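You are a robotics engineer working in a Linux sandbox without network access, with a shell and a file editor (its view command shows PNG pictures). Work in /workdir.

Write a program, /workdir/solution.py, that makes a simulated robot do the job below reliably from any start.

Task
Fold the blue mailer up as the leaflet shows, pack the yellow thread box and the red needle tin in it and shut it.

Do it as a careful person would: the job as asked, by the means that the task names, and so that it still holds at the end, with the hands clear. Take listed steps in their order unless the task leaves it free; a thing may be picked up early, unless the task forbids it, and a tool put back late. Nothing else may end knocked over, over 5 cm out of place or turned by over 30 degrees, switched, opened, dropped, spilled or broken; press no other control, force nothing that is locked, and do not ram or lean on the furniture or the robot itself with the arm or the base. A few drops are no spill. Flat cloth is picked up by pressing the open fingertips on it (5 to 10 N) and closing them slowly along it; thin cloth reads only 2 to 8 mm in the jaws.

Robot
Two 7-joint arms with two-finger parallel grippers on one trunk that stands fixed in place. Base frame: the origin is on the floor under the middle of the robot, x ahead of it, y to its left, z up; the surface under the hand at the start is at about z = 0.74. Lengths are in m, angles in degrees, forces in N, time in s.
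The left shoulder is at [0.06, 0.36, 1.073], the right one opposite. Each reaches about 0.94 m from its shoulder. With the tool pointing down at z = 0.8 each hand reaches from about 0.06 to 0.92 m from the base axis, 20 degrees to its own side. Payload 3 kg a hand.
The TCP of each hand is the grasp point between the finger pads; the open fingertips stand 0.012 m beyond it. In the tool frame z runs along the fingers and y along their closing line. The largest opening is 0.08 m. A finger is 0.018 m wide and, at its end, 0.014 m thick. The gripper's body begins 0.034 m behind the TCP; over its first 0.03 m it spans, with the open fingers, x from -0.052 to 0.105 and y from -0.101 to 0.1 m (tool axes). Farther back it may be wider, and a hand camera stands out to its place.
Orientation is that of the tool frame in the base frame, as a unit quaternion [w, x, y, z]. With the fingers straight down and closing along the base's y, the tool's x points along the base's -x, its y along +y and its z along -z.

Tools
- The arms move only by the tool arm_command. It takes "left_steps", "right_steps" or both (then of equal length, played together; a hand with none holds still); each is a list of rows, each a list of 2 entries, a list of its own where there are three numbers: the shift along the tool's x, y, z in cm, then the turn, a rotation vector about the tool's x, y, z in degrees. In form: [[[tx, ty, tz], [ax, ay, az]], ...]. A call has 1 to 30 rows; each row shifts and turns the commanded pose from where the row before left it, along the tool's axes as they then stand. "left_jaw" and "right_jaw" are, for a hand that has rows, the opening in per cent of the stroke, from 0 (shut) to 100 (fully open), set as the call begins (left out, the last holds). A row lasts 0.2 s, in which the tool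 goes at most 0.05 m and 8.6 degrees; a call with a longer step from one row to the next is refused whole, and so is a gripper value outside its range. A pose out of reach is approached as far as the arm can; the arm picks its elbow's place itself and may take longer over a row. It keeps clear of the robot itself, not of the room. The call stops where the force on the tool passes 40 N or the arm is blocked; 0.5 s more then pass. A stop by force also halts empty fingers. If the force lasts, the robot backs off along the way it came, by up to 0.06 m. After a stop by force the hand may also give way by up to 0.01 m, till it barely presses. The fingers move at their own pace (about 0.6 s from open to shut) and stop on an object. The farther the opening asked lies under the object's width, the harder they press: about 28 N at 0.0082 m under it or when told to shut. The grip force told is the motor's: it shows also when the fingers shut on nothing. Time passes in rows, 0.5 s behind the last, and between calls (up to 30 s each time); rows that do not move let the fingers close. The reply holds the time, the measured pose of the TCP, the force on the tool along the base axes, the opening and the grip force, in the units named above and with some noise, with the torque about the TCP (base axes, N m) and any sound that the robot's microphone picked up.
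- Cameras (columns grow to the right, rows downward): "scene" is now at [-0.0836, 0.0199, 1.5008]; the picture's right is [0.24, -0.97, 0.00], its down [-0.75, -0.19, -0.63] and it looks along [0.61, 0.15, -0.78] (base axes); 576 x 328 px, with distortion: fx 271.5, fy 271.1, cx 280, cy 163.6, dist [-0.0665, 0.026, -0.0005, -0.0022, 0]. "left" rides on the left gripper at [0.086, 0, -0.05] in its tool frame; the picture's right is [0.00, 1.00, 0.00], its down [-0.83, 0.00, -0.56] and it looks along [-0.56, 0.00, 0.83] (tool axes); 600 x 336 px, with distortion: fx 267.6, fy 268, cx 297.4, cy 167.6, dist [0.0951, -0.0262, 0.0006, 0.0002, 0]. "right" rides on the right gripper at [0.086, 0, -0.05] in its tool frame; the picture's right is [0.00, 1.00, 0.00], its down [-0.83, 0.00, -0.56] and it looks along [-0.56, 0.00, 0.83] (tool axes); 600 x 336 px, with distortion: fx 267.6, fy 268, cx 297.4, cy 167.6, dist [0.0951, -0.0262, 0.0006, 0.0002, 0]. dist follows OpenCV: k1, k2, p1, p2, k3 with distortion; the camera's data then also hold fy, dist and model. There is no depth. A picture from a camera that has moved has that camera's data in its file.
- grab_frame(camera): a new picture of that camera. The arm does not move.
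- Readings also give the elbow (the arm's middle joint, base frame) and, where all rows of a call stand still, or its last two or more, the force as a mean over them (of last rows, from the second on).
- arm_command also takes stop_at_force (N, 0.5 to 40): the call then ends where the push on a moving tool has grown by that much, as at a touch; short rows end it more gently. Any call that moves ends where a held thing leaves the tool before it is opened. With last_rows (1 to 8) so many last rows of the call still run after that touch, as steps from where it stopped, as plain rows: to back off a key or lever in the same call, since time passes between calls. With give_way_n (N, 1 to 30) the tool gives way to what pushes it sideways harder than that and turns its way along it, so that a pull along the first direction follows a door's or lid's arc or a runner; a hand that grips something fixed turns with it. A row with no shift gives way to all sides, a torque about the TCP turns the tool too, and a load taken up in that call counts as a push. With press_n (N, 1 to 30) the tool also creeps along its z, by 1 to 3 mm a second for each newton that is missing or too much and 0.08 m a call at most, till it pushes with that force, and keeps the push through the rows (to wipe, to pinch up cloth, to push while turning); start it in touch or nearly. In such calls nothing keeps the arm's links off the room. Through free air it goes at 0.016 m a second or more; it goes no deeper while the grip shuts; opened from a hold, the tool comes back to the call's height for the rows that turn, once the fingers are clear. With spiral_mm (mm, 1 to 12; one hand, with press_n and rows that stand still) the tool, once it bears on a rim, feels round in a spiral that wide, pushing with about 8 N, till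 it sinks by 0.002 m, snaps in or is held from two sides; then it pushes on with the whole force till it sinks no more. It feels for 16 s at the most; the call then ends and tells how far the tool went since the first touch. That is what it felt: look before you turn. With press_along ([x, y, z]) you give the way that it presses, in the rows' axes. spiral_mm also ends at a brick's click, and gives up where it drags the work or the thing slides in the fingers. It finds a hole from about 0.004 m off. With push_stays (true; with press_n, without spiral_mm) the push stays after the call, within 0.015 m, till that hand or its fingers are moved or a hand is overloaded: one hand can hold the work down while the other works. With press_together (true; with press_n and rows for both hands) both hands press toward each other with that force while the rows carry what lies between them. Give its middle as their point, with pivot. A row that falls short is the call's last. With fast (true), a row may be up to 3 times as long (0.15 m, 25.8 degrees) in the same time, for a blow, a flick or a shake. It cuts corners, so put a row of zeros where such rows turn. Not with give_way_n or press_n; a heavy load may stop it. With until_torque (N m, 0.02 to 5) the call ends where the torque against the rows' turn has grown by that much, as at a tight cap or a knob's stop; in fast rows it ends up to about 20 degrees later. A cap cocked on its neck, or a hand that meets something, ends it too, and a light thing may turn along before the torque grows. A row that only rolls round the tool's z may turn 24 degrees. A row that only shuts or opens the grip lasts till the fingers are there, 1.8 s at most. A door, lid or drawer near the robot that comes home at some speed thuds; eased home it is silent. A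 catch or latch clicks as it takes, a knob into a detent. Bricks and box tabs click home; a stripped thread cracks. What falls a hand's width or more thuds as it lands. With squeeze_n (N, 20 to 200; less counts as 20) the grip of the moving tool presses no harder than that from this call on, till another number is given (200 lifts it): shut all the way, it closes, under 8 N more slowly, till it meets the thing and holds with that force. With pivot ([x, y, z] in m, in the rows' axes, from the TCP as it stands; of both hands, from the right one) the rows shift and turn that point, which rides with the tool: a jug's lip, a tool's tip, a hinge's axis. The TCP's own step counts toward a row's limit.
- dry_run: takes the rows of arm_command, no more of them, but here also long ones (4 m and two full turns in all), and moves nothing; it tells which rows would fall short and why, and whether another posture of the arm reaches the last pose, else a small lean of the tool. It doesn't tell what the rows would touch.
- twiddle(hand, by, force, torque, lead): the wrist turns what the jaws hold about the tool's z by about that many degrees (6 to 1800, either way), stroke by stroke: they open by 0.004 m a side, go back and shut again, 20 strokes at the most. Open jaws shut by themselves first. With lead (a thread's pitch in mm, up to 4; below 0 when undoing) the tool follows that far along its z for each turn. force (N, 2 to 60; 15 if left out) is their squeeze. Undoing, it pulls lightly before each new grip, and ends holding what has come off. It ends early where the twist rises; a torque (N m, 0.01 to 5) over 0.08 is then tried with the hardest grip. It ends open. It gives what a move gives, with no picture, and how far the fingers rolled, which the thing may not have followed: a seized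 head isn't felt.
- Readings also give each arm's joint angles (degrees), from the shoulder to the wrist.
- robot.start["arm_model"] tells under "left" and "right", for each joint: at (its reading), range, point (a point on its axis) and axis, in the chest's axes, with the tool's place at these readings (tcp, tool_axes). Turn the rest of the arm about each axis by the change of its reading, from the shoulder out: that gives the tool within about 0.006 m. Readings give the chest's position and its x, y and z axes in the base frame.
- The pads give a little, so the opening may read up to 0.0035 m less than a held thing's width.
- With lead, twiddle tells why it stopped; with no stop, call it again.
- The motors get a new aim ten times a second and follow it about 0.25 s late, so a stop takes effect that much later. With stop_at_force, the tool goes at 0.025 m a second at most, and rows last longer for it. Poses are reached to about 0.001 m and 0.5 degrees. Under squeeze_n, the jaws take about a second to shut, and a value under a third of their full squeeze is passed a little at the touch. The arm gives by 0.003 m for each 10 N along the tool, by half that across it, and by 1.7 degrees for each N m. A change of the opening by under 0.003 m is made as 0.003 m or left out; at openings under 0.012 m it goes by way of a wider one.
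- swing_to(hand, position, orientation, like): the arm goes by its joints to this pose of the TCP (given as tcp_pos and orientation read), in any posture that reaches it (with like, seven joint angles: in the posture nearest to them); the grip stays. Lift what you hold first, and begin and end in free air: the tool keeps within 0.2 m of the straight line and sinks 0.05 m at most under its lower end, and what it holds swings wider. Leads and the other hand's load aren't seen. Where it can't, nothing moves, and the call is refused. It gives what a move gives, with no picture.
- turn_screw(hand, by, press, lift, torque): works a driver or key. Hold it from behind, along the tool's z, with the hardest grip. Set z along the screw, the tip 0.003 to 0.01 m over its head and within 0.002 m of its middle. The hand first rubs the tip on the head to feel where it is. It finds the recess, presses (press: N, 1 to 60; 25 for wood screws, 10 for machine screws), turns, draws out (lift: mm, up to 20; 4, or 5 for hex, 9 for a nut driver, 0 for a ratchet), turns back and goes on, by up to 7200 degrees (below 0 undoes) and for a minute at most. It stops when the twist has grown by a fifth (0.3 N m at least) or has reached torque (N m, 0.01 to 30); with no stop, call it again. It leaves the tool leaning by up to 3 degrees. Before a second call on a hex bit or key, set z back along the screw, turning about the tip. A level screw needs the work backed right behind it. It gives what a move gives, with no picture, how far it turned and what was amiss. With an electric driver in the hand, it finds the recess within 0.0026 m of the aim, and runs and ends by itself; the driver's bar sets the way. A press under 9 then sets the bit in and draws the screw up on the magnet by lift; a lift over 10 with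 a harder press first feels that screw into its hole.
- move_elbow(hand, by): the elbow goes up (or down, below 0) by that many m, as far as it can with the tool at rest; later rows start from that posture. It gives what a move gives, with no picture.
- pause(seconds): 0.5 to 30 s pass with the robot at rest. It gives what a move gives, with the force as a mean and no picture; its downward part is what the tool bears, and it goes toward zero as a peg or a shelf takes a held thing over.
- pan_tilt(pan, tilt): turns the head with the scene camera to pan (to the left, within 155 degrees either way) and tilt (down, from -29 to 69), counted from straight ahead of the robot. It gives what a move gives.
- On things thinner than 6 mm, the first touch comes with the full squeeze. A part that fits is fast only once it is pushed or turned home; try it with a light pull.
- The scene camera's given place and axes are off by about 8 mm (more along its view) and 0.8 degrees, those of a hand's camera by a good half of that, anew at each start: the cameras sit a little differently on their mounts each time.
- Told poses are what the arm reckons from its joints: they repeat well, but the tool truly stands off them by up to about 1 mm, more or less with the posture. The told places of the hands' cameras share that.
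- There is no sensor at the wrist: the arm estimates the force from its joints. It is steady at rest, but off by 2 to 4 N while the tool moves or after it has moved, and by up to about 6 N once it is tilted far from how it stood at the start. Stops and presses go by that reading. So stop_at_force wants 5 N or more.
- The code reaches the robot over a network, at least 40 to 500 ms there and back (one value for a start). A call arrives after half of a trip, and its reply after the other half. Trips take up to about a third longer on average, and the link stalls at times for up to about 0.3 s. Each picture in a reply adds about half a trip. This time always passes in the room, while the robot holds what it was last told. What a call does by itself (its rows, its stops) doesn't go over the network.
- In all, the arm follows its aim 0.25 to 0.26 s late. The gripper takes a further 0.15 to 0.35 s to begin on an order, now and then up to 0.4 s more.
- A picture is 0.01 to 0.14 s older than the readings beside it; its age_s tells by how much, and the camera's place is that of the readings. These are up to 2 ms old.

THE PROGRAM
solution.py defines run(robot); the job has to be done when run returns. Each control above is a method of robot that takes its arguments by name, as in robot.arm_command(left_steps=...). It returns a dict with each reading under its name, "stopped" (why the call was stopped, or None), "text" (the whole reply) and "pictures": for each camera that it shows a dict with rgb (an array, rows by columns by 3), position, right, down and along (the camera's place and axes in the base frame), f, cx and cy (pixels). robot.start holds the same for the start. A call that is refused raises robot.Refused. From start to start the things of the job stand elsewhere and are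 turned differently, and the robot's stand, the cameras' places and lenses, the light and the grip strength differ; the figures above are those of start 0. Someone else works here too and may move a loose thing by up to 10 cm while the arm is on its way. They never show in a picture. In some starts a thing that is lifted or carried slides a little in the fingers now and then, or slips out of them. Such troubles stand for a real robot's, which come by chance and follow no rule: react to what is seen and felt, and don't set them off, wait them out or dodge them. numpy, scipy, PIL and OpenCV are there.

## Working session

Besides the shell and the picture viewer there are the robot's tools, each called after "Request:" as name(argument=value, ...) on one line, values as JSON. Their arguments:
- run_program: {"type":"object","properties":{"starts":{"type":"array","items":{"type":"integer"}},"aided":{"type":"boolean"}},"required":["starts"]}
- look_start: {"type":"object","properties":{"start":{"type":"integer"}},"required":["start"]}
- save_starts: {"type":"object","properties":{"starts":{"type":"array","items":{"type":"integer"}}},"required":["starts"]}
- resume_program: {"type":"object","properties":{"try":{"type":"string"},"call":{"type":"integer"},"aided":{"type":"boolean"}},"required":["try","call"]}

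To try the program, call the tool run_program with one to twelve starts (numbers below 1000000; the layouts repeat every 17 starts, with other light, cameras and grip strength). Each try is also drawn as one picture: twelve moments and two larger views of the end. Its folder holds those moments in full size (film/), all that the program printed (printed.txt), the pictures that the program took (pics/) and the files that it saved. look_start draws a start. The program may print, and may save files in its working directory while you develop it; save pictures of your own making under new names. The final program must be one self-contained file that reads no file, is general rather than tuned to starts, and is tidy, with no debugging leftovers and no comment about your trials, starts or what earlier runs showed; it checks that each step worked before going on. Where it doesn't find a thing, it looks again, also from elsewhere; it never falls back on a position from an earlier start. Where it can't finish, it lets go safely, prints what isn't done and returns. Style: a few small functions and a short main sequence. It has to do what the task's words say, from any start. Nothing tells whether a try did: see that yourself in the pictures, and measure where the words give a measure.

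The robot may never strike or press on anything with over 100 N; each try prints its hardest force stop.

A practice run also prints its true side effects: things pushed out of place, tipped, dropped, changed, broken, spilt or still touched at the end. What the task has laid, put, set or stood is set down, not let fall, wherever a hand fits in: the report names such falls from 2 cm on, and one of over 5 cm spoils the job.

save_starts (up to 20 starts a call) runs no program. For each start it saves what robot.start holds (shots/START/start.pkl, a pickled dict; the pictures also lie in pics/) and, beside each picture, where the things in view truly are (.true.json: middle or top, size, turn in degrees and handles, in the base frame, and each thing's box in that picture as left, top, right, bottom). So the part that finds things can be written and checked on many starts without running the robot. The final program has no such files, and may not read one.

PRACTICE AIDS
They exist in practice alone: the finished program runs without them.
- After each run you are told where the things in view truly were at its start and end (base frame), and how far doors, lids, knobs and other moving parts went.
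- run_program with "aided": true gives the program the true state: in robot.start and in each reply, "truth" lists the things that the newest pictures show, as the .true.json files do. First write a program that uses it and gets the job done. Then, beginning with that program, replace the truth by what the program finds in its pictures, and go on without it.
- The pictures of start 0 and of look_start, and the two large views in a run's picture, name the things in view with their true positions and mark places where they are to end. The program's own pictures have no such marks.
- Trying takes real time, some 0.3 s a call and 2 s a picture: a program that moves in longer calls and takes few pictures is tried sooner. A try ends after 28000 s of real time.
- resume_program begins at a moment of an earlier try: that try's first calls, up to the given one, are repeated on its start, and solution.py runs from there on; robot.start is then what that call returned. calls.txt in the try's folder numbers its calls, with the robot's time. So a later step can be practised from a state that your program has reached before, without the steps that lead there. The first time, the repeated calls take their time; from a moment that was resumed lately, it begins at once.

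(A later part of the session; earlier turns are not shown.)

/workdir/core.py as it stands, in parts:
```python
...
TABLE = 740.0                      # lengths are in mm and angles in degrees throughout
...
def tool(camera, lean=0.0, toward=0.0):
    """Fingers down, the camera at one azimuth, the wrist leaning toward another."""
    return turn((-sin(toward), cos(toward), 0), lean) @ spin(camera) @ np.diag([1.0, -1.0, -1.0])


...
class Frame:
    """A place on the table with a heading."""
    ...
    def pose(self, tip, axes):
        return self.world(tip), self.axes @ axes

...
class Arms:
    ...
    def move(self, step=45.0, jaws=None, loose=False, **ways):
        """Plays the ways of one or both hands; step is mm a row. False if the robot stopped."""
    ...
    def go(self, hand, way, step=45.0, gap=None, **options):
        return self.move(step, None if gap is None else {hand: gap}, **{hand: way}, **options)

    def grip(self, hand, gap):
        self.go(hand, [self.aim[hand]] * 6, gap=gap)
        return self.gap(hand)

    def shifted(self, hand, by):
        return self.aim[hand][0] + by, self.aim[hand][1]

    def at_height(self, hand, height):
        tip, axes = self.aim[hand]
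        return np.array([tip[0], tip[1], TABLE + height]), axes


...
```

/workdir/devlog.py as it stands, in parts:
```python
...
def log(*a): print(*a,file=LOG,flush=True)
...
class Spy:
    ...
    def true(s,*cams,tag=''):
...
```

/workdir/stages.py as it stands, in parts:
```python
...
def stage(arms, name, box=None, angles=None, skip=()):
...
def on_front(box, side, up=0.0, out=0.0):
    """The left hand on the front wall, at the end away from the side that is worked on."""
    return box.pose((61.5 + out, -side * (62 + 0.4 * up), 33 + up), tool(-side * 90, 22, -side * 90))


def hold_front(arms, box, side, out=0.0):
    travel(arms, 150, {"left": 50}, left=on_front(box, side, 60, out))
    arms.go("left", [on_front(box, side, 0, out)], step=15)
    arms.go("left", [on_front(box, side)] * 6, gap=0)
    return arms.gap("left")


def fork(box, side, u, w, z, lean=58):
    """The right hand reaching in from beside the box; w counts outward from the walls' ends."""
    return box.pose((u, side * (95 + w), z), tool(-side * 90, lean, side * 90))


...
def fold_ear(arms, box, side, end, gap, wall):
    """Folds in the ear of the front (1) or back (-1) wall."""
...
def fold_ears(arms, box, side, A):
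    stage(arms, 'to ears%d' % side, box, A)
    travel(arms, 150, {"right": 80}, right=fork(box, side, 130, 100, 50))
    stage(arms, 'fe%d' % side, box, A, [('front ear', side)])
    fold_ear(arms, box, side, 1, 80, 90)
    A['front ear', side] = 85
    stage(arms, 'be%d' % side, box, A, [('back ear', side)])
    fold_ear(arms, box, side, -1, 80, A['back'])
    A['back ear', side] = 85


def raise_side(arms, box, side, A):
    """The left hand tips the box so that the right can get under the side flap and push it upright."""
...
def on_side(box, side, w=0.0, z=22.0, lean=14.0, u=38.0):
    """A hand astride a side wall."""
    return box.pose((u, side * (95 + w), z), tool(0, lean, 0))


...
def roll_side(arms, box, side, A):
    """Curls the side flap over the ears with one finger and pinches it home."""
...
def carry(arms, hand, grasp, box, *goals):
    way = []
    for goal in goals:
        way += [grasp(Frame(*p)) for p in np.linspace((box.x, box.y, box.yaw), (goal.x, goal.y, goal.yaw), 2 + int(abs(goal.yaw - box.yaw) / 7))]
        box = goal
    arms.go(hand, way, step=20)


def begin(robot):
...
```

```bash
cd /workdir && ls runs/037_start8 runs/039_start8 && grep -n "fold_ear(" runs/03*_start8/solution.py | head -30; cat check.py; cat lib.py | head -150
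```

```text
runs/037_start8:
calls.txt
film
film.png
joints.txt
log.txt
pics
printed.txt
s001_scene.png
s004_scene.png
s010_scene.png
s013_scene.png
s015_scene.png
s017_scene.png
s019_scene.png
s021_scene.png
s023_scene.png
s027_scene.png
s032_scene.png
s034_scene.png
s038_scene.png
s040_scene.png
s045_scene.png
s048_scene.png
s050_scene.png
s054_scene.png
s057_scene.png
s059_scene.png
s061_scene.png
s063_scene.png
s065_scene.png
s067_scene.png
s069_scene.png
s071_scene.png
s073_scene.png
s075_scene.png
s077_scene.png
s078_right.png
s080_right.png
s081_left.png
solution.py

runs/039_start8:
calls.txt
film
film.png
joints.txt
log.txt
pics
printed.txt
s001_scene.png
s003_scene.png
s005_scene.png
s007_scene.png
s009_scene.png
s011_scene.png
s014_left.png
s016_right.png
solution.py
runs/030_start8/solution.py:364:def fold_ear(arms, box, side, end, gap, wall):
runs/030_start8/solution.py:386:    fold_ear(arms, box, side, 1, 70, 90)
runs/030_start8/solution.py:389:    fold_ear(arms, box, side, -1, 70, A['back'])
runs/031_start8/solution.py:364:def fold_ear(arms, box, side, end, gap, wall):
runs/031_start8/solution.py:386:    fold_ear(arms, box, side, 1, 70, 90)
runs/031_start8/solution.py:389:    fold_ear(arms, box, side, -1, 70, A['back'])
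runs/032_start8/solution.py:364:def fold_ear(arms, box, side, end, gap, wall):
runs/032_start8/solution.py:386:    fold_ear(arms, box, side, 1, 70, 90)
runs/032_start8/solution.py:389:    fold_ear(arms, box, side, -1, 70, A['back'])
runs/033_start8/solution.py:364:def fold_ear(arms, box, side, end, gap, wall):
runs/033_start8/solution.py:386:    fold_ear(arms, box, side, 1, 70, 90)
runs/033_start8/solution.py:389:    fold_ear(arms, box, side, -1, 70, A['back'])
runs/034_start8/solution.py:364:def fold_ear(arms, box, side, end, gap, wall):
runs/034_start8/solution.py:386:    fold_ear(arms, box, side, 1, 70, 90)
runs/034_start8/solution.py:389:    fold_ear(arms, box, side, -1, 70, A['back'])
runs/035_start8/solution.py:359:def fold_ear(arms, box, side, end, gap, wall):
runs/035_start8/solution.py:379:    fold_ear(arms, box, side, 1, 70, 90)
runs/035_start8/solution.py:382:    fold_ear(arms, box, side, -1, 70, A['back'])
runs/036_start8/solution.py:359:def fold_ear(arms, box, side, end, gap, wall):
runs/036_start8/solution.py:379:    fold_ear(arms, box, side, 1, 70, 90)
runs/036_start8/solution.py:382:    fold_ear(arms, box, side, -1, 70, A['back'])
runs/037_start8/solution.py:386:def fold_ear(arms, box, side, end, gap, wall):
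runs/037_start8/solution.py:406:    fold_ear(arms, box, side, 1, 70, 90)
runs/037_start8/solution.py:409:    fold_ear(arms, box, side, -1, 70, A['back'])
runs/038_start8/solution.py:386:def fold_ear(arms, box, side, end, gap, wall):
runs/038_start8/solution.py:406:    fold_ear(arms, box, side, 1, 70, 90)
runs/038_start8/solution.py:409:    fold_ear(arms, box, side, -1, 70, A['back'])
runs/039_start8/solution.py:386:def fold_ear(arms, box, side, end, gap, wall):
runs/039_start8/solution.py:406:    fold_ear(arms, box, side, 1, 70, 90)
runs/039_start8/solution.py:409:    fold_ear(arms, box, side, -1, 70, A['back'])
import sys,runpy,os,fake
from multiprocessing import Pool
def one(n):
    f=fake.Fake(n); runpy.run_path('solution.py')['run'](f)
    if 'where' in sys.argv:
        for k,w in f.where.items():
            if f.res[k[0]][k[1]+'box']<5: print(k,round(f.res[k[0]][k[1]+'box']),'box',w[0],'tool',w[1],'tip',w[2])
    return n,f.res,f.t
if __name__=='__main__':
    S=[int(a) for a in sys.argv[1:] if a.isdigit()] or [0,4,5,7,10,12,13]
    with Pool(2) as p: R=p.map(one,S)
    fake.summary({n:r for n,r,t in R},'all' in sys.argv); print('time',R[0][2])
import numpy as np
import cv2
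from scipy.spatial.transform import Rotation

HANDS = ("left", "right")
TABLE = 740.0                      # lengths are in mm and angles in degrees throughout
FINGERTIP = 12.0                   # how far the fingertips stand beyond the TCP
CAMERA_FROM = {"left": -85.0, "right": 60.0}   # the wrist turns the camera from this azimuth on


def turn(axis, degrees):
    return Rotation.from_rotvec(np.radians(degrees) * np.array(axis, float)).as_matrix()


def spin(degrees):
    return turn((0, 0, 1), degrees)


def cos(degrees):
    return np.cos(np.radians(degrees))


def sin(degrees):
    return np.sin(np.radians(degrees))


def tool(camera, lean=0.0, toward=0.0):
    """Fingers down, the camera at one azimuth, the wrist leaning toward another."""
    return turn((-sin(toward), cos(toward), 0), lean) @ spin(camera) @ np.diag([1.0, -1.0, -1.0])


def lean_and_roll(hand, axes):
    """Splits an orientation into a lean vector and a camera azimuth within the wrist's range."""
    axis = np.cross((0, 0, -1), axes[:, 2])
    lean = axis * np.degrees(np.arctan2(np.linalg.norm(axis), -axes[2, 2])) / max(np.linalg.norm(axis), 1e-9)
    x = turn(lean, -1) @ axes[:, 0]
    roll = (np.degrees(np.arctan2(x[1], x[0])) - CAMERA_FROM[hand]) % 360 + CAMERA_FROM[hand]
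    return np.array([lean[0], lean[1], roll])


class Frame:
    """A place on the table with a heading."""

    def __init__(self, x=0.0, y=0.0, yaw=0.0):
        self.x, self.y, self.yaw = x, y, yaw
        self.origin, self.axes = np.array([x, y, TABLE]), spin(yaw)

    def world(self, points):
        return np.asarray(points, float) @ self.axes.T + self.origin

    def local(self, points):
        return (np.asarray(points, float) - self.origin) @ self.axes

    def pose(self, tip, axes):
        return self.world(tip), self.axes @ axes

    def tipped(self, u, degrees):
        """The same frame with its front raised about the line across the table at u."""
        frame = Frame(self.x, self.y, self.yaw)
        frame.axes = self.axes @ turn((0, -1, 0), degrees)
        frame.origin = self.world((u, 0, 0)) - u * frame.axes[:, 0]
        return frame


class Arms:
    """Moves the fingertips through poses (point, axes) given in the base frame."""

    def __init__(self, robot):
        self.robot, self.state, self.heard = robot, robot.start, ""
        self.aim = {hand: self.measured(hand) for hand in HANDS}

    def measured(self, hand):
        w, x, y, z = self.state[hand + "_orientation"]
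        axes = Rotation.from_quat([x, y, z, w]).as_matrix()
        return 1000 * np.array(self.state[hand + "_tcp_pos"]) + FINGERTIP * axes[:, 2], axes

    def sync(self, *hands):
        self.aim.update({hand: self.measured(hand) for hand in hands})

    def force(self, hand):
        return np.array(self.state[hand + "_wrist_force"])

    def gap(self, hand):
        return 1000 * self.state[hand + "_finger_gap"]

    def waypoints(self, ways, step):
        """Cuts the hands' ways into rows of equal number."""
        now = {h: np.r_[self.aim[h][0], lean_and_roll(h, self.aim[h][1])] for h in ways}
        rows = {h: [] for h in ways}
        for i in range(max(map(len, ways.values()))):
            goal = {h: way[min(i, len(way) - 1)] for h, way in ways.items()}
            goal = {h: np.r_[tip, lean_and_roll(h, axes)] for h, (tip, axes) in goal.items()}
            change = [goal[h] - now[h] for h in ways]
            count = max(max(np.linalg.norm(d[:3]) / step, np.linalg.norm(d[3:]) / min(7.5, step)) for d in change)
            for h in ways:
                for q in np.linspace(now[h], goal[h], int(count) + 2)[1:]:
                    rows[h].append((q[:3], turn((q[3], q[4], 0), 1) @ tool(q[5])))
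            now = goal
        return rows

    def move(self, step=45.0, jaws=None, loose=False, **ways):
        """Plays the ways of one or both hands; step is mm a row. False if the robot stopped."""
        options = {key: ways.pop(key) for key in list(ways) if key not in HANDS}
        options.update({hand + "_jaw": gap / 0.8 for hand, gap in (jaws or {}).items()})
        rows = self.waypoints(ways, step)
        for first in range(0, len(next(iter(rows.values()))), 30):
            steps = {hand + "_steps": [self.row(hand, pose) for pose in poses[first:first + 30]]
                     for hand, poses in rows.items()}
            self.state = self.robot.arm_command(**steps, **options)
            self.heard += self.state["text"]
            off = max(np.linalg.norm(self.measured(hand)[0] - self.aim[hand][0]) for hand in rows)
            if self.state["stopped"] or off > 10 and not loose and "press_n" not in options:
                if not self.state["stopped"]: log('SHORT', off)
                self.sync(*HANDS)
                return False
        return True

    def row(self, hand, pose):
        (tip, axes), (new_tip, new_axes) = self.aim[hand], pose
        self.aim[hand] = pose
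        shift = new_tip - FINGERTIP * new_axes[:, 2] - tip + FINGERTIP * axes[:, 2]
        return [(shift @ axes / 10).tolist(), np.degrees(Rotation.from_matrix(axes.T @ new_axes).as_rotvec()).tolist()]

    def go(self, hand, way, step=45.0, gap=None, **options):
        return self.move(step, None if gap is None else {hand: gap}, **{hand: way}, **options)

    def grip(self, hand, gap):
        self.go(hand, [self.aim[hand]] * 6, gap=gap)
        return self.gap(hand)

    def shifted(self, hand, by):
        return self.aim[hand][0] + by, self.aim[hand][1]

    def at_height(self, hand, height):
        tip, axes = self.aim[hand]
        return np.array([tip[0], tip[1], TABLE + height]), axes


# ---------------------------------------------------------------- the mailer's die-cut shape
# Mailer frame: u toward the front wall, v across, z up from the table.

def both_halves(half):
    return half + [(u, -v) for u, v in half[::-1]]


def panels():
    """name: (parent, a point on the crease, the way out from it, outline), parents first."""
    notch = [(123.5 - 10.5 * sin(a), 10.5 * cos(a)) for a in (0, 30, 60)]
    corner = [(-282 - 18 * sin(a), 64 + 18 * cos(a)) for a in (0, 30, 60, 90)]
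    shape = {
```

View /workdir/runs/041_start8/film.png

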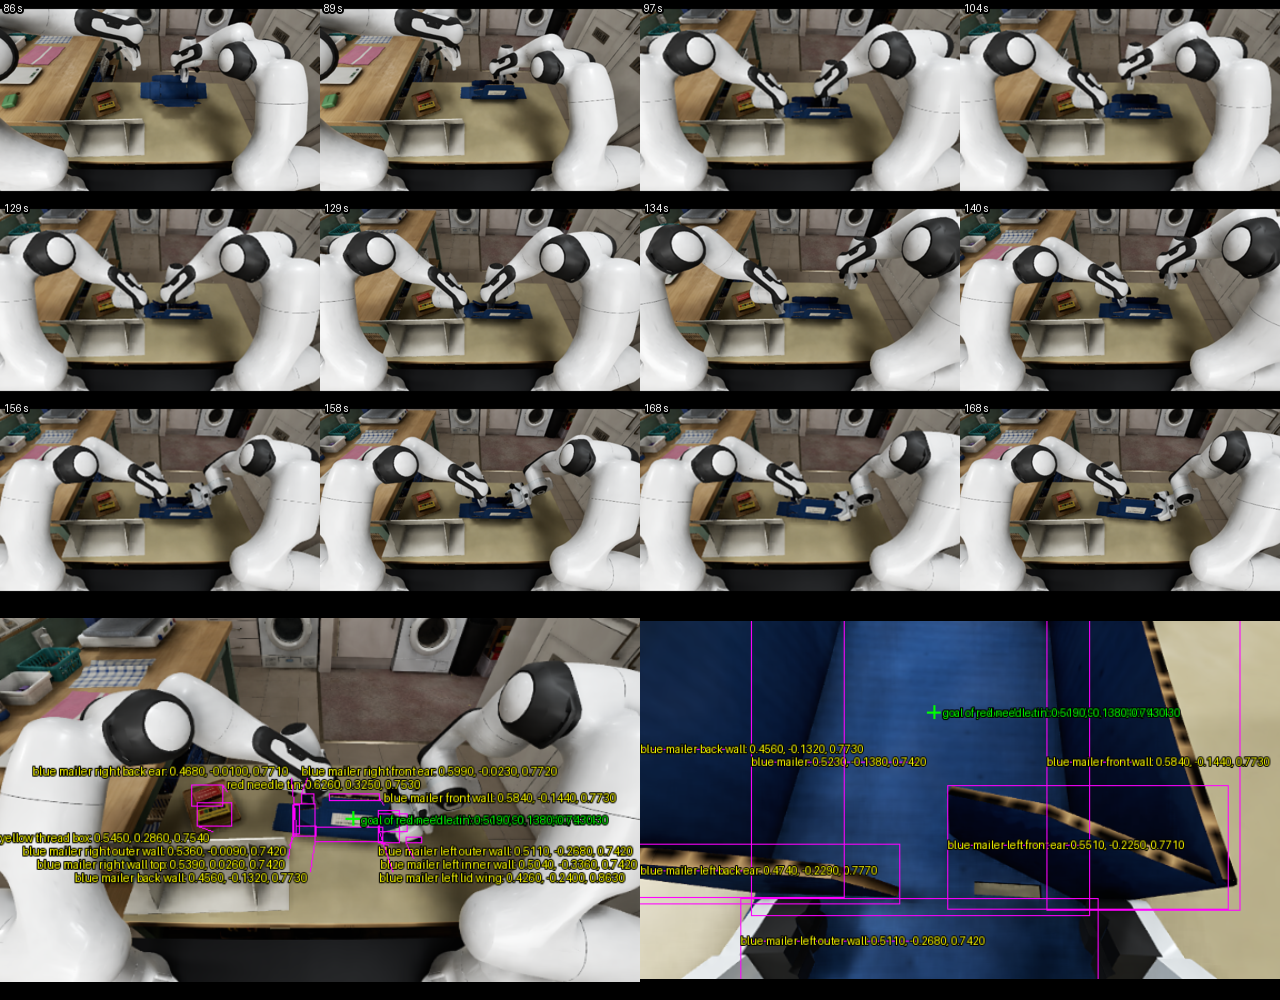

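```bash
cd /workdir && sed -n 386,425p runs/037_start8/solution.py; grep -n -A8 "be-1" runs/037_start8/log.txt; cat fake.py
```

```text
def fold_ear(arms, box, side, end, gap, wall):
    """Folds in the ear of the front (1) or back (-1) wall."""
    def at(a):
        r = np.interp(a, (0, 70, 110, 155), (42, 42, 34, 27))
        z = np.interp(a, (100, 140), (28, 19))
        hinge = 61.5 + (z + 6) / np.tan(np.radians(wall))
        finger = end * (hinge - r * sin(a) + 1.5 * cos(a) - np.interp(a, (75, 105), (-THICK / 2, THICK / 2)))
        return fork(box, side, finger + (gap + THICK) / 2, r * cos(a) + 1.5 * sin(a) + 4.8, z)
    (tip, axes), away = at(-28), box.axes @ (0, side * 40, 0)
    arms.go("right", [(tip + away, axes), (tip, axes)], gap=gap, step=30)
    arms.go("right", [at(a) for a in sweep(-28, 155, 8)] + [at(155)] * 15, step=9)
    arms.robot.true()
    arms.go("right", [at(120), (at(100)[0] + 2 * away, axes)], step=20)
    arms.robot.true()


def fold_ears(arms, box, side, A):
    stage(arms, 'to ears', box, A)
    travel(arms, 150, {"right": 70}, right=fork(box, side, 125, 100, 50))
    stage(arms, 'fe', box, A, [('front ear', side)])
    fold_ear(arms, box, side, 1, 70, 90)
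    A['front ear', side] = 85
    stage(arms, 'be', box, A, [('back ear', side)])
    fold_ear(arms, box, side, -1, 70, A['back'])
    A['back ear', side] = 85


def raise_side(arms, box, side, A):
    """The left hand tips the box so that the right can get under the side flap and push it upright."""
    stage(arms, 'under', box, A, [(n, side) for n in ('outer', 'top', 'inner')])
    arms.go("right", [fork(box, side, 35, 150, 40, 45), fork(box, side, 35, 150, 10, 45)], gap=0, step=30)
    tip_up(arms, box, side, -61.5, 0, 17)
    arms.go("right", [fork(box, side, 35, 125, 10, 45), fork(box, side, 35, 115, 25, 55)], step=10)
    tip_up(arms, box, side, -61.5, 17, 0)
    arms.robot.true()
    at = lambda a, r: fork(box, side, 35, on_face(r, a)[0] + 8, on_face(r, a)[1] - 7.6)
    arms.go("right", [at(a, np.interp(a, (17, 60), (110, 55))) for a in sweep(17, 60)], step=10)
    arms.go("right", [at(a, 55) for a in sweep(60, 90)] + [at(90, 55)] * 8, step=8)
    arms.robot.true()
    arms.go("right", [at(60, 55), fork(box, side, 35, 130, 40)], step=20)
"""Runs a program on the kinematic stand-in and reports clearances per stage."""
import numpy as np, sys, cv2
from scipy.spatial.transform import Rotation as Rot
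from scipy.spatial import cKDTree
import model as M, dev, core
_pts={}
def panel_pts(name):
    if name not in _pts:
        poly=np.array(core.PANELS[name][3],np.float32); lo,hi=poly.min(0),poly.max(0)
        G=[(u,v) for u in np.linspace(lo[0],hi[0],int((hi[0]-lo[0])/5)+2) for v in np.linspace(lo[1],hi[1],int((hi[1]-lo[1])/5)+2) if cv2.pointPolygonTest(poly,(float(u),float(v)),True)>-.5]
        _pts[name]=np.c_[G,np.full(len(G),1.5)]
    return _pts[name]
def box_cloud(frame,angles,skip=()):
    pl=core.placed_panels(angles)
    return np.vstack([frame.world(panel_pts(n)@pl[n][0].T+pl[n][1]) for n in core.PANELS if n not in skip])/1000
LEAF={1:([.37,.18],90),9:([.34,.18],90)}
class Fake:
    class Refused(Exception): pass
    def __init__(s,n):
        s.start=dev.start(n); s.T=dev.truth(n); s.j={h:np.array(s.start[h+'_joint angles']) for h in core.HANDS}
        s.cmd={h:(M.frames(h,s.j[h])[-1][:3,3],M.frames(h,s.j[h])[-1][:3,:3]) for h in core.HANDS}
        s.g={h:.08 for h in core.HANDS}; L=s.T.get('mailer leaflet'); s.L=(L['centre'],L['yaw']) if L else LEAF[n]
        s.leaf=cKDTree(M.leaflet_pts(*s.L)); s.res={}; s.where={}; s.stage='start'; s.t=0; s.box=None; s.sph={h:M.spheres(h,s.j[h],.08) for h in core.HANDS}
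    def note(s,k,v):
        d=s.res.setdefault(s.stage,{}); d[k]=min(d.get(k,1e9),v)
    def set_box(s,frame,angles,skip=()): s.frame=frame; s.box=cKDTree(box_cloud(frame,angles,skip))
    def arm_command(s,**k):
        hs=[h for h in core.HANDS if h+'_steps' in k]; N=len(k[hs[0]+'_steps']); assert N<=30
        for h in hs:
            if h+'_jaw' in k: s.g[h]=k[h+'_jaw']*.0008; assert 0<=k[h+'_jaw']<=100
        for i in range(N):
            for h in hs:
                t,a=k[h+'_steps'][i]; assert np.linalg.norm(t)<=5 and np.linalg.norm(a)<=8.6,(t,a)
                p,R=s.cmd[h]; s.cmd[h]=(p+R@np.array(t)/100,R@Rot.from_rotvec(np.radians(a)).as_matrix())
                s.j[h],e=M.ik(h,s.j[h],*s.cmd[h]); S=s.sph[h]=M.spheres(h,s.j[h],s.g[h]); H=h[0].upper()
                s.note(H+'err',-e*1000); s.note(H+'lim',np.minimum(s.j[h]-M.LO,M.HI-s.j[h]).min()); s.note(H+'j4',s.j[h][3])
                big=np.vstack([S['arm'],S['body']])
                s.note(H+'leaf',1000*M.cloud_gap(s.leaf,np.vstack([big,S['fing']]))); s.note(H+'tab',1000*((big[:,2]-big[:,3]).min()-.74))
                if s.box:
                    d,i=s.box.query(big[:,:3]); d=d-big[:,3]; m=d.argmin()
                    if d[m]*1000<s.res[s.stage].get(H+'box',1e9): s.where[s.stage,H]=(s.frame.local(1000*s.box.data[i[m]]).round(),((big[m,:3]-s.cmd[h][0])@s.cmd[h][1]*1000).round(),s.frame.local(1000*(s.cmd[h][0]+.012*s.cmd[h][1][:,2])).round())
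                    s.note(H+'box',1000*d[m])
            s.note('hands',1000*M.gap(*[np.vstack([s.sph[h]['arm'],s.sph[h]['body'],s.sph[h]['fing'][::6]]) for h in core.HANDS]))
        s.t+=N*.2+.8; return s.reply()
    def reply(s):
        r={'stopped':None,'text':'','time_s':s.t}
        for h in core.HANDS:
            p,R=s.cmd[h]; q=Rot.from_matrix(R).as_quat()
            r.update({h+'_tcp_pos':list(p),h+'_orientation':[q[3],*q[:3]],h+'_wrist_force':[0,0,20],h+'_finger_gap':s.g[h],h+'_joint angles':list(s.j[h])})
        return r
    def pause(s,**k): return s.reply()
    def pan_tilt(s,**k): return s.reply()
    def grab_frame(s,**k): return {}
LIMS={'err':-1,'lim':10,'j4':42,'leaf':35,'tab':12,'box':10,'hands':25}
def summary(results,all=False):
    stages=list(dict.fromkeys(st for r in results.values() for st in r))
    for st in stages:
        o=[]
        for k in dict.fromkeys(k for r in results.values() for k in r.get(st,{})):
            v,n=min((r[st][k],n) for n,r in results.items() if k in r.get(st,{}))
            if all or v<LIMS[k if k=='hands' else k[1:]]: o.append(f'{k}={v:.0f}(s{n})')
        print(f'{st:14s}',*o)
```

```bash
cd /workdir && sed -i "s/fold_ear(arms, box, side, -1, 80, A\['back'\])/fold_ear(arms, box, side, -1, 68, A['back'])/" stages.py && cat core.py devlog.py stages.py exp.py > solution.py && OMP_NUM_THREADS=1 python3 check.py 8 where; grep -n "" runs/041_start8/calls.txt | sed -n '64,80p' | cut -c1-150
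```

```text
('roll-1', 'R') -3 box [-62. -62. 240.] tool [-114.  -34. -207.] tip [ 38. -94.  21.]
('under1', 'L') -12 box [ -62. -116.  167.] tool [   5.   75. -125.] tip [ 46. -62.  68.]
('roll1', 'R') -1 box [62. 76. 64.] tool [ 13.  19. -42.] tip [38. 94. 21.]
start         
drag          
overfold       Lleaf=14(s8)
handover       Lbox=7(s8)
to ears-1     
fe-1           Rtab=8(s8) Rbox=8(s8)
be-1           Rtab=8(s8) Rbox=7(s8)
under-1        Lbox=7(s8)
curl-1         hands=21(s8)
prop           hands=21(s8)
roll-1         Rbox=-3(s8)
turn           Rleaf=34(s8)
hold2          Lbox=6(s8)
to ears1      
fe1            Rtab=8(s8) Rbox=9(s8)
be1            Rtab=8(s8) Rbox=7(s8)
under1         Lbox=-12(s8)
curl1          hands=21(s8)
roll1          Rbox=-1(s8) hands=19(s8)
time 221.2000000000001
64:64 135.8 s arm_command
65:65 137.5 s arm_command
66:66 139.9 s arm_command
67:67 140.1 s grab_frame
68:68 148.2 s arm_command
69:69 149.4 s arm_command
70:70 156.1 s arm_command
71:71 157.5 s arm_command
72:72 157.6 s grab_frame
73:73 159.6 s arm_command
74:74 159.7 s grab_frame
75:75 161.6 s arm_command
76:76 168.3 s arm_command
```

```bash
cd /workdir && cat > exp.py <<'EOF'


def experiment(robot):
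    robot, arms, look, box, L = begin(robot)
    fake = type(robot.r).__name__ == 'Fake'
    away = ((L[0] + 250, L[1] - 130, 1050), tool(120))
    A = dict(front=90, back=68)
    if fake:
        box = Frame(L[0] + 200, L[1] - 390, 0)
        arms.move(left=[on_front(box, -1)], right=[fork(box, -1, 67, 80, 28)], jaws={'right': 80, 'left': 3})
    A['front ear', -1] = 85
    stage(arms, 'be', box, A, [('back ear', -1)])
    fold_ear(arms, box, -1, -1, 68, A['back'])
    A['back ear', -1] = 85
    raise_side(arms, box, -1, A)
    roll_side(arms, box, -1, A)
    stage(arms, 'turn', box)
    arms.go('left', [arms.shifted('left', (0, 0, 70)), away])
    box = look(box)
    arms.go('right', [on_side(box, -1, z=30)] * 6, gap=0)
    C = Frame(L[0] + 290, L[1] - 390, -180)
    carry(arms, 'right', lambda b: on_side(b, -1, z=30), box, Frame(L[0] + 240, L[1] - 400, 0), C)
    arms.grip('right', 50)
    arms.go('right', [arms.at_height('right', 110), C.pose((90, 180, 150), tool(60))])
    box = look(C)
    stage(arms, 'hold2', box, A)
    log('gap', hold_front(arms, box, 1))
    box = look(box)
    fold_ears(arms, box, 1, A)
    raise_side(arms, box, 1, A)
    roll_side(arms, box, 1, A)
EOF
cat core.py devlog.py stages.py exp.py > solution.py && OMP_NUM_THREADS=1 python3 check.py 8 | tail -3
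```

```text
curl1          hands=22(s8)
roll1          Rbox=-1(s8) hands=20(s8)
time 169.20000000000002
```

Request:
resume_program(try="041_start8", call=74, aided=true)

```text
start 8: the program ran to its end; ended at 285 s after 63 calls; force stops 0; side effects: mend box front is still touched; mend box right front ear is still touched; mend box right back ear is still touched; picture: runs/042_start8/film.png
truly, at the start (base frame, m): blue mailer middle [0.589, -0.159, 0.741], turned 85.0 degrees; yellow thread box middle [0.545, 0.286, 0.754], turned 113.0 degrees; blue mailer inside top [0.585, -0.159, 0.743], turned 85.0 degrees; red needle tin middle [0.626, 0.325, 0.753], turned 120.0 degrees; mailer leaflet middle [0.328, 0.241, 0.873], turned 93.0 degrees; blue mailer front wall middle [0.681, -0.166, 0.741], turned to 0.0 degrees (shut 90.0, open 0.0); blue mailer back wall middle [0.496, -0.152, 0.741], turned to -0.0 degrees (shut 90.0, open 0.0); blue mailer left outer wall middle [0.578, -0.289, 0.741], turned to 0.0 degrees (shut 90.0, open 0.0); blue mailer left front ear middle [0.67, -0.288, 0.741], turned to -0.0 degrees (shut 90.0, open 0.0); blue mailer right outer wall middle [0.599, -0.029, 0.741], turned to 0.0 degrees (shut 90.0, open 0.0); blue mailer left wall top middle [0.576, -0.323, 0.741], turned to 0.0 degrees (shut 90.0, open 0.0); blue mailer left back ear middle [0.488, -0.274, 0.741], turned to 0.0 degrees (shut 90.0, open 0.0); posting tray middle [0.586, 0.305, 0.746], turned 116.0 degrees; blue mailer right front ear middle [0.69, -0.044, 0.741], turned to -0.0 degrees (shut 90.0, open 0.0); blue mailer right back ear middle [0.507, -0.03, 0.741], turned to 0.0 degrees (shut 90.0, open 0.0); blue mailer right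 wall top middle [0.602, 0.005, 0.741], turned to 0.0 degrees (shut 90.0, open 0.0)
truly, at the end (base frame, m): blue mailer middle [0.631, -0.133, 0.742], turned -86.0 degrees; yellow thread box middle [0.545, 0.286, 0.754], turned 113.0 degrees; blue mailer inside top [0.635, -0.133, 0.743], turned -86.0 degrees; red needle tin middle [0.626, 0.325, 0.753], turned 120.0 degrees; blue mailer right front ear middle [0.602, -0.22, 0.771], turned to 113.7 degrees (shut 90.0, open 0.0); blue mailer right outer wall middle [0.641, -0.263, 0.742], turned to 0.1 degrees (shut 90.0, open 0.0); blue mailer left front ear middle [0.59, -0.041, 0.772], turned to 89.6 degrees (shut 90.0, open 0.0); blue mailer right back ear middle [0.676, -0.226, 0.775], turned to 87.6 degrees (shut 90.0, open 0.0); blue mailer right wall top middle [0.644, -0.298, 0.742], turned to -0.1 degrees (shut 90.0, open 0.0); blue mailer left inner wall middle [0.624, -0.043, 0.776], turned to 108.1 degrees (shut 90.0, open 0.0); blue mailer front wall middle [0.57, -0.138, 0.773], turned to 90.6 degrees (shut 90.0, open 0.0); blue mailer left outer wall middle [0.623, -0.035, 0.773], turned to 89.8 degrees (shut 90.0, open 0.0); blue mailer left wall top middle [0.623, -0.039, 0.806], turned to 69.6 degrees (shut 90.0, open 0.0); blue mailer right inner wall middle [0.646, -0.332, 0.742], turned to 0.1 degrees (shut 90.0, open 0.0); blue mailer left back ear middle [0.661, -0.036, 0.775], turned to 89.6 degrees (shut 90.0, open 0.0); blue mailer right lid wing middle [0.716, -0.238, 0.865], turned to 1.3 degrees (shut 90.0, open 0.0)
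truly, parts that move: blue mailer front wall turns from 90 (shut) to 0 (open) degrees: 0 at the start, 0 to 145.6 on the way, 90.6 at the end; blue mailer back wall turns from 90 (shut) to 0 (open) degrees: -0 at the start, -0 to 90.9 on the way, 83.1 at the end; blue mailer left outer wall turns from 90 (shut) to 0 (open) degrees: 0 at the start, -0.1 to 90.4 on the way, 89.8 at the end; blue mailer left front ear turns from 90 (shut) to 0 (open) degrees: -0 at the start, -21.6 to 147.8 on the way, 89.6 at the end; blue mailer right outer wall turns from 90 (shut) to 0 (open) degrees: 0 at the start, -0.6 to 0.7 on the way, 0.1 at the end; blue mailer left wall top turns from 90 (shut) to 0 (open) degrees: 0 at the start, -0.2 to 99.4 on the way, 69.6 at the end; blue mailer left back ear turns from 90 (shut) to 0 (open) degrees: 0 at the start, 0 to 151.1 on the way, 89.6 at the end; blue mailer right front ear turns from 90 (shut) to 0 (open) degrees: -0 at the start, -21.6 to 149.1 on the way, 113.7 at the end
```

```bash
cd /workdir && cat $(ls -d runs/* | tail -1)/log.txt
```

```text
  1 TRUE look [ 525. -152.    2.] dyaw -1 tilt 0 F=90 B=67 fe-=83 fe+=-8
== be
  2  162s R -52.4,-140.0,27.3 f-0,-1,1 g67.9 
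  3  169s R -9.1,-76.6,19.4 f1,-3,0 g67.9 
  4  170s R -9.1,-76.6,19.4 f1,-3,0 g67.9 
  5 TRUE  [-1.  1.  2.] dyaw -1 tilt 0 F=89 B=72 fe-=140 fe+=-8 be-=151
  6  172s R 6.1,-174.8,27.9 f1,-0,-1 g67.9 
  7 TRUE  [0. 0. 2.] dyaw 0 tilt 0 F=90 B=71 fe-=84 fe+=-8 be-=85
== under-1
  8  174s R 80.7,-245.6,10.0 f0,1,-0 g80.0 
  9  176s L 47.0,61.7,67.6 f1,1,-0 g2.9 
 10  178s R 81.0,-210.4,25.9 f1,-2,-2 g80.0 
 11  180s L 61.6,62.0,33.6 f0,1,4 g2.9 
 12 TRUE  [0. 0. 2.] dyaw 0 tilt 0 F=90 B=70 fe-=84 fe+=-8 be-=85 O-=13 T-=7 I-=6
 13  183s R 80.9,-148.6,69.6 f0,-3,-0 g80.0 
 14  187s R 80.9,-97.4,82.2 f-1,-4,-0 g80.0 
 15 TRUE  [1. 1. 2.] dyaw 0 tilt 0 F=90 B=70 fe-=90 fe+=-8 be-=91 O-=90 T-=9 I-=6
 16  189s R 80.8,-235.2,50.3 f-1,2,1 g80.0 
 17 TRUE  [0. 0. 2.] dyaw 0 tilt 0 F=90 B=71 fe-=86 fe+=-8 O-=45
== curl-1
 18  196s R 39.5,-266.5,112.9 f-1,1,-1 g66.0 
 19  200s R 39.0,-266.4,65.9 f0,0,0 g66.0 
 20  205s R 39.8,-83.8,76.8 f0,-1,3 g65.5 
 21 TRUE  [1. 1. 2.] dyaw 0 tilt 0 F=90 B=71 fe-=90 fe+=-8 be-=98 O-=90 T-=49 I-=37
== prop
 22  207s L 61.9,62.3,33.6 f-0,0,1 g39.9 
 23  210s L -97.3,108.0,127.5 f-1,-0,1 g80.0 
 24 TRUE  [-0.  2.  1.] dyaw 0 tilt 0 F=88 B=71 fe-=90 be-=98 O-=90 T-=50 I-=37
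 25  213s L -14.4,107.8,144.1 f-3,0,-0 g80.0 
 26 TRUE  [1.9 3.  1. ] dyaw -2 tilt 0 F=88 B=91 Lid=3 fe-=90 fe+=-8 be-=90 O-=90 T-=51 I-=36
== roll-1
 27  216s R 39.5,-87.4,42.6 f1,1,3 g66.1 
 28 TRUE  [3.  2.1 1. ] dyaw -3 tilt 0 F=88 B=90 Lid=2 fe-=90 fe+=-8 be-=90 O-=90 T-=89 I-=37
 29  217s R 39.1,-87.2,34.1 f1,2,2 g46.2 
 30 TRUE  [ 5.1 -4.9  1. ] dyaw -5 tilt 0 F=88 B=89 fe-=89 be-=89 O-=88 T-=98 I-=36
 31  219s R 39.8,-92.1,28.3 f1,1,2 g28.6 
 32 TRUE  [ 5.  -1.9  1. ] dyaw -5 tilt 0 F=88 B=89 Tuck=-2 fe-=90 be-=90 O-=90 T-=99 I-=54 W+=2
 33  222s R 39.8,-95.2,28.0 f0,-0,2 g21.3 
 34 TRUE  [ 5.  -1.9  1. ] dyaw -4 tilt 0 F=88 B=89 fe-=90 be-=90 O-=90 T-=92 I-=71 W+=2
 35  224s R 39.9,-95.1,28.0 f-3,-1,10 g21.0 
 36 TRUE  [ 5.  -1.9  1. ] dyaw -4 tilt 0 F=88 B=89 fe-=90 be-=90 O-=90 T-=90 I-=73 W+=2
 37  226s R 39.9,-95.1,28.0 f-1,-2,12 g20.8 
 38 TRUE  [ 5.  -1.9  1. ] dyaw -4 tilt 0 F=88 B=89 fe-=90 be-=90 O-=90 T-=89 I-=74 W+=2
 39  230s R 40.8,-95.4,24.1 f-1,-1,6 g20.1 
 40 TRUE  [4.  0.1 2. ] dyaw -5 tilt 0 F=87 B=90 Lid=-2 Tuck=-2 fe-=90 be-=90 O-=90 T-=70 I-=109
 41  232s R 39.6,-95.8,29.7 f1,1,-2 g20.1 
 42 TRUE  [4.  0.1 1. ] dyaw -6 tilt 0 F=87 B=90 fe-=90 be-=90 O-=90 T-=70 I-=109
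== turn
 43  234s L 47.6,263.0,309.0 f-1,-1,1 g80.0 
 44 TRUE look [4.  0.1 1. ] dyaw -6 tilt 0 F=87 B=90 fe-=90 fe+=-8 be-=90 O-=90 T-=70 I-=109
 45  237s R 33.0,-98.7,29.9 f3,1,-1 g9.3 
 46  243s R 28.6,85.4,30.3 f-1,-2,3 g9.3 
 47  244s R 53.6,99.3,30.6 f-0,0,2 g9.2 
 48  247s R 54.1,99.4,30.2 f1,1,0 g50.3 
 49  250s R 7.4,-177.1,149.8 f2,1,-1 g50.3 
 50 TRUE look [96.9  5.7  1. ] dyaw -179 tilt 0 F=87 B=88 fe+=-8 T-=70
== hold2
 51  254s L 61.1,-85.8,93.2 f1,1,2 g49.9 
 52  256s L 60.8,-62.0,33.3 f1,0,1 g49.9 
 53  258s L 61.1,-61.6,33.2 f1,0,1 g2.9 
gap 2.9
 54 TRUE look [-1.  0.  2.] dyaw 0 tilt 0 F=90 B=87 fe-=90 fe+=-8 be-=90 O-=90 T-=69 I-=109
== to ears1
 55  264s R 128.7,194.9,50.2 f-0,0,-1 g80.0 
== fe1
 56  266s R 133.1,136.7,28.2 f-2,2,1 g80.0 
 57  272s R 86.9,76.0,18.7 f-3,1,0 g80.0 
 58  274s R 86.9,76.0,18.7 f-3,1,0 g80.0 
 59 TRUE  [ 1. -0.  2.] dyaw 0 tilt 0 F=90 B=83 fe-=90 fe+=149 be-=90 O-=90 T-=70 I-=109
 60  276s R 67.0,174.9,27.8 f-1,0,0 g80.0 
 61 TRUE  [0. 0. 2.] dyaw 0 tilt 0 F=90 B=83 fe-=90 fe+=84 be-=90 O-=90 T-=70 I-=108
== be1
 62  278s R -40.0,140.0,27.8 f-1,1,-1 g67.9 
 63  284s L 58.2,-71.0,33.1 f-0,-16,3 g3.4 R 0.6,88.0,23.6 f5,22,13 g69.1 
TROUBLE a hand fell 13 mm short
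```

```bash
cd /workdir && cat runs/038_start8/log.txt | cut -c1-150; cat runs/039_start8/log.txt | cut -c1-150; tail -22 runs/039_start8/solution.py
```

```text
  1 TRUE look [ 528. -157.    2.] dyaw -1 tilt 0 F=86 B=11 fe-=90 fe+=-5 be-=90 O-=90 T-=86 I-=78
== click
  2  196s R 13.3,-90.4,33.2 f-0,1,0 g18.3 
  3 TRUE  [0. 0. 2.] dyaw 0 tilt 0 F=86 B=11 fe-=90 fe+=-5 be-=90 O-=90 T-=85 I-=80
23.3
  4  199s R 12.9,-90.8,32.3 f-0,2,-2 g27.9 
  5  200s R -0.6,-91.8,21.7 f1,1,0 g27.9 
  6 TRUE  [-6.9 -4.1  1. ] dyaw -3 tilt 0 F=86 B=11 fe-=89 fe+=-5 be-=88 O-=89 T-=89 I-=71
  7  204s R -0.6,-91.7,22.3 f1,0,0 g9.2 
  8 TRUE  [-11.1   3.8   2. ] dyaw 0 tilt 0 F=85 B=11 fe-=90 fe+=-5 be-=90 O-=90 T-=70 I-=110
26.8
  9  207s R -0.5,-94.7,22.1 f0,1,2 g9.2 
 10 TRUE  [-11.    0.8   2. ] dyaw 0 tilt 0 F=85 B=11 fe-=90 fe+=-5 be-=90 O-=90 T-=71 I-=109
27.2
9, 43.2, -51.1]
left_elbow: [0.2718, 0.3001, 1.3139]
right_tcp_pos: [0.5258, -0.2515, 0.7741]
right_orientation: [0.007, 1.0, -0.01, 0.001]
right_wrist_force: [0.4, 1.1, 1.5]
right_mean force: [0.15, 1.4, 1.38]
right_torque: [-0.16, 0.02, 0.04]
right_finger_gap: 0.0092
right_finger_force: 27.2
right_joint angles: [-6.2, 25.6, 15.6, 138.7, -24.6, 18.2, -147.4]
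right_elbow: [0.2692, -0.3601, 1.3241]
right joints allow a turn about the tool's z of: [330.0, -90.0]
chest position: [-0.0, -0.0, 1.073]
chest axes: [[1.0, 0.0, 0.0001], [0.0, 1.0, 0.0], [-0.0001, 0.0, 1.0]]
head pan, tilt: [-0.4, 48.3]
 11  210s R -0.7,-94.8,22.4 f1,1,-1 g50.3 
 12 TRUE  [-11.    0.8   2. ] dyaw 0 tilt 0 F=85 B=11 fe-=90 fe+=-5 be-=89 O-=90 T-=70 I-=109
  1 TRUE look [ 517. -156.    2.] dyaw -1 tilt 0 F=85 B=11 fe-=90 fe+=-5 be-=90 O-=90 T-=71 I-=109
== press
  2  209s R 10.3,-95.2,22.3 f1,1,-1 g13.2 
  3 TRUE  [0. 0. 1.] dyaw 0 tilt 0 F=85 B=11 fe-=90 fe+=-5 be-=89 O-=90 T-=70 I-=109
  4  212s R 10.4,-95.6,22.3 f-2,1,6 g13.2 
  5 TRUE  [0. 0. 1.] dyaw 0 tilt 0 F=85 B=11 fe-=90 fe+=-5 be-=89 O-=90 T-=70 I-=109
  6  214s R 10.5,-95.4,22.3 f-6,0,16 g13.2 
  7 TRUE  [0. 0. 1.] dyaw 0 tilt 0 F=85 B=11 fe-=90 fe+=-5 be-=89 O-=90 T-=70 I-=109
  8  217s R 10.7,-95.3,22.2 f-9,-1,24 g13.2 
  9 TRUE  [0. 0. 1.] dyaw 0 tilt 0 F=85 B=11 fe-=90 fe+=-5 be-=89 O-=90 T-=70 I-=108
['stopped', 'text', 'time_s', 'left_tcp_pos', 'left_orientation', 'left_wrist_force', 'left_mean force', 'left_torque', 'left_finger_gap', 'left_finge
 10  220s R 11.6,-95.1,21.4 f-5,1,21 g9.3 
 11 TRUE  [0. 0. 1.] dyaw 0 tilt 0 F=85 B=11 fe-=90 fe+=-5 be-=90 O-=90 T-=78 I-=102
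 12  223s R 11.6,-95.1,21.3 f0,1,-1 g49.3 
 13  224s R 10.3,-95.4,71.7 f-0,-0,-2 g49.3 
 14 TRUE  [-1.  1. 13.] dyaw 0 tilt 11 F=85 B=11 fe-=90 fe+=-5 be-=89 O-=90 T-=80 I-=100
 16 TRUE  [-1.  1. 13.] dyaw 0 tilt 11 F=85 B=11 fe-=90 fe+=-5 be-=89 O-=90 T-=80 I-=100
        if fake:
            m = robot.r.T['blue mailer']
            return guess or Frame(m['centre'][0] * 1000, m['centre'][1] * 1000, m['yaw'] - 90)
        return robot.true(tag='look') or guess
    box = look()
    L = 1000 * np.array(robot.r.L[0] if fake else robot.things.get('mailer leaflet', {'centre': [.328, .241, 0]})['centre'])
    return robot, arms, look, box, L




def run(robot):
    robot, arms, look, box, L = begin(robot)
    stage(arms, 'press', box)
    arms.go('right', [arms.aim['right']] * 5, gap=13); robot.true()
    for n in (8, 16, 25):
        arms.go('right', [arms.aim['right']] * 8, press_n=n); robot.true()
    arms.sync('right')
    log([k for k in arms.state])
    arms.go('right', [arms.aim['right']] * 8, gap=0); robot.true()
    arms.grip('right', 50); lift_off(arms, 'right', (0, 0, 60)); robot.true('left')
    robot.pause(seconds=10); robot.true('right')
```

```bash
cd /workdir && sed -n '103,110p' runs/042_start8/calls.txt && cat > exp.py <<'EOF'


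def experiment(robot):
    robot, arms, look, box, L = begin(robot)
    side = -1
    stage(arms, 'pinch', box)
    tip, axes = arms.aim['right']
    at = lambda w, z: (np.r_[tip[:2] + w * side * box.axes[:2, 1], TABLE + z], axes)
    arms.go("right", [at(3, 27)] * 8, gap=0); robot.true()
    arms.go("right", [at(3, 22)], step=1); robot.true()
    arms.go("right", [at(3, 19)], step=1); robot.true()
    arms.go("right", [at(3, 19)] * 5, gap=13); robot.true()
    arms.go("right", [at(3, 19)] * 8, gap=0); robot.true()
    arms.go("right", [at(3, 19)] * 5, gap=13); robot.true()
    arms.go("right", [at(3, 15)], step=1); robot.true()
    arms.go("right", [at(3, 13)], step=1, loose=True); robot.true()
    arms.go("right", [at(3, 30)], step=5); robot.true()
    log(set(l.split(':')[0] for l in arms.heard.split('\n')))
    arms.grip('right', 50)
    arms.go('right', [box.pose((20, -40, 90), tool(0, 14, 0))]); robot.true('right')
EOF
cat core.py devlog.py stages.py exp.py > solution.py
```

```text
103 217.3 s arm_command
104 217.4 s grab_frame
105 218.8 s arm_command
106 218.9 s grab_frame
107 221.6 s arm_command
108 221.8 s grab_frame
109 223.9 s arm_command
110 224.0 s grab_frame
```

Request:
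resume_program(try="042_start8", call=105, aided=true)

```text
start 8: the program ran to its end; ended at 227 s after 8 calls; force stops 0; side effects: mend box right dust is still touched; mend box left side is still touched; mend box left inner is still touched; mend box flap is still touched; picture: runs/043_start8/film.png
truly, at the start (base frame, m): blue mailer middle [0.589, -0.159, 0.741], turned 85.0 degrees; yellow thread box middle [0.545, 0.286, 0.754], turned 113.0 degrees; blue mailer inside top [0.585, -0.159, 0.743], turned 85.0 degrees; red needle tin middle [0.626, 0.325, 0.753], turned 120.0 degrees; mailer leaflet middle [0.328, 0.241, 0.873], turned 93.0 degrees; blue mailer front wall middle [0.681, -0.166, 0.741], turned to 0.0 degrees (shut 90.0, open 0.0); blue mailer back wall middle [0.496, -0.152, 0.741], turned to -0.0 degrees (shut 90.0, open 0.0); blue mailer left outer wall middle [0.578, -0.289, 0.741], turned to 0.0 degrees (shut 90.0, open 0.0); blue mailer left front ear middle [0.67, -0.288, 0.741], turned to -0.0 degrees (shut 90.0, open 0.0); blue mailer right outer wall middle [0.599, -0.029, 0.741], turned to 0.0 degrees (shut 90.0, open 0.0); blue mailer left wall top middle [0.576, -0.323, 0.741], turned to 0.0 degrees (shut 90.0, open 0.0); blue mailer left back ear middle [0.488, -0.274, 0.741], turned to 0.0 degrees (shut 90.0, open 0.0); posting tray middle [0.586, 0.305, 0.746], turned 116.0 degrees; blue mailer right front ear middle [0.69, -0.044, 0.741], turned to -0.0 degrees (shut 90.0, open 0.0); blue mailer right back ear middle [0.507, -0.03, 0.741], turned to 0.0 degrees (shut 90.0, open 0.0); blue mailer right wall top middle [0.602, 0.005, 0.741], turned to 0.0 degrees (shut 90.0, open 0.0)
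truly, at the end (base frame, m): blue mailer middle [0.528, -0.151, 0.741], turned 86.0 degrees; yellow thread box middle [0.545, 0.286, 0.754], turned 113.0 degrees; blue mailer inside top [0.524, -0.151, 0.743], turned 86.0 degrees; red needle tin middle [0.626, 0.325, 0.753], turned 120.0 degrees; blue mailer left front ear middle [0.557, -0.248, 0.773], turned to 89.5 degrees (shut 90.0, open 0.0); blue mailer left inner wall middle [0.522, -0.24, 0.776], turned to 103.5 degrees (shut 90.0, open 0.0); blue mailer left outer wall middle [0.521, -0.249, 0.773], turned to 89.5 degrees (shut 90.0, open 0.0); blue mailer right lid wing middle [0.477, -0.037, 0.865], turned to 1.7 degrees (shut 90.0, open 0.0); blue mailer left wall top middle [0.522, -0.246, 0.806], turned to 70.9 degrees (shut 90.0, open 0.0); blue mailer left back ear middle [0.488, -0.244, 0.771], turned to 89.5 degrees (shut 90.0, open 0.0); blue mailer front wall middle [0.591, -0.155, 0.773], turned to 87.5 degrees (shut 90.0, open 0.0); blue mailer lid middle [0.469, -0.147, 0.864], turned to 0.7 degrees (shut 90.0, open 0.0); blue mailer tuck flap middle [0.47, -0.147, 0.952], turned to -2.4 degrees (shut 90.0, open 0.0); blue mailer right back ear middle [0.475, -0.025, 0.772], turned to 0.0 degrees (shut 90.0, open 0.0); blue mailer left lid wing middle [0.461, -0.257, 0.865], turned to 0.2 degrees (shut 90.0, open 0.0); blue mailer back wall middle [0.467, -0.147, 0.773], turned to 90.7 degrees (shut 90.0, open 0.0)
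truly, parts that move: blue mailer front wall turns from 90 (shut) to 0 (open) degrees: 0 at the start, 0 to 90.4 on the way, 87.5 at the end; blue mailer back wall turns from 90 (shut) to 0 (open) degrees: -0 at the start, -0 to 90.9 on the way, 90.7 at the end; blue mailer left outer wall turns from 90 (shut) to 0 (open) degrees: 0 at the start, 0 to 90.4 on the way, 89.5 at the end; blue mailer left front ear turns from 90 (shut) to 0 (open) degrees: -0 at the start, -0 to 140.4 on the way, 89.5 at the end; blue mailer right outer wall turns from 90 (shut) to 0 (open) degrees: 0 at the start, 0 to 0.7 on the way, 0.6 at the end; blue mailer left wall top turns from 90 (shut) to 0 (open) degrees: 0 at the start, 0 to 99.4 on the way, 70.9 at the end; blue mailer left back ear turns from 90 (shut) to 0 (open) degrees: 0 at the start, 0 to 151.1 on the way, 89.5 at the end; blue mailer right front ear turns from 90 (shut) to 0 (open) degrees: -0 at the start, -7.6 to -0 on the way, -7.6 at the end
```

```bash
cd /workdir && cat $(ls -d runs/* | tail -1)/log.txt
```

```text
  1 TRUE look [ 530. -154.    1.] dyaw -6 tilt 0 F=88 B=89 Tuck=-2 fe-=90 be-=90 O-=90 T-=99 I-=54 W+=2
== pinch
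  2  221s R 42.3,-90.3,27.6 f1,1,3 g21.0 
  3 TRUE  [0. 0. 1.] dyaw 0 tilt 0 F=88 B=89 fe-=90 be-=90 O-=89 T-=91 I-=73
  4  223s R 42.6,-90.2,27.6 f-5,-0,17 g20.7 
  5 TRUE  [0. 0. 1.] dyaw 0 tilt 0 F=88 B=89 fe-=90 be-=90 O-=90 T-=88 I-=75
  6  225s R 42.8,-90.0,27.5 f-5,-1,23 g20.6 
  7 TRUE  [0. 0. 1.] dyaw 0 tilt 0 F=88 B=89 fe-=90 be-=90 O-=90 T-=87 I-=77
  8  227s R 43.1,-89.6,28.5 f-1,1,3 g13.0 STOP row 2 (right hand): the held thing left the tool
TROUBLE stopped in row 2 (right hand): the held thing left the tool; the commanded pose is now the measured one
```

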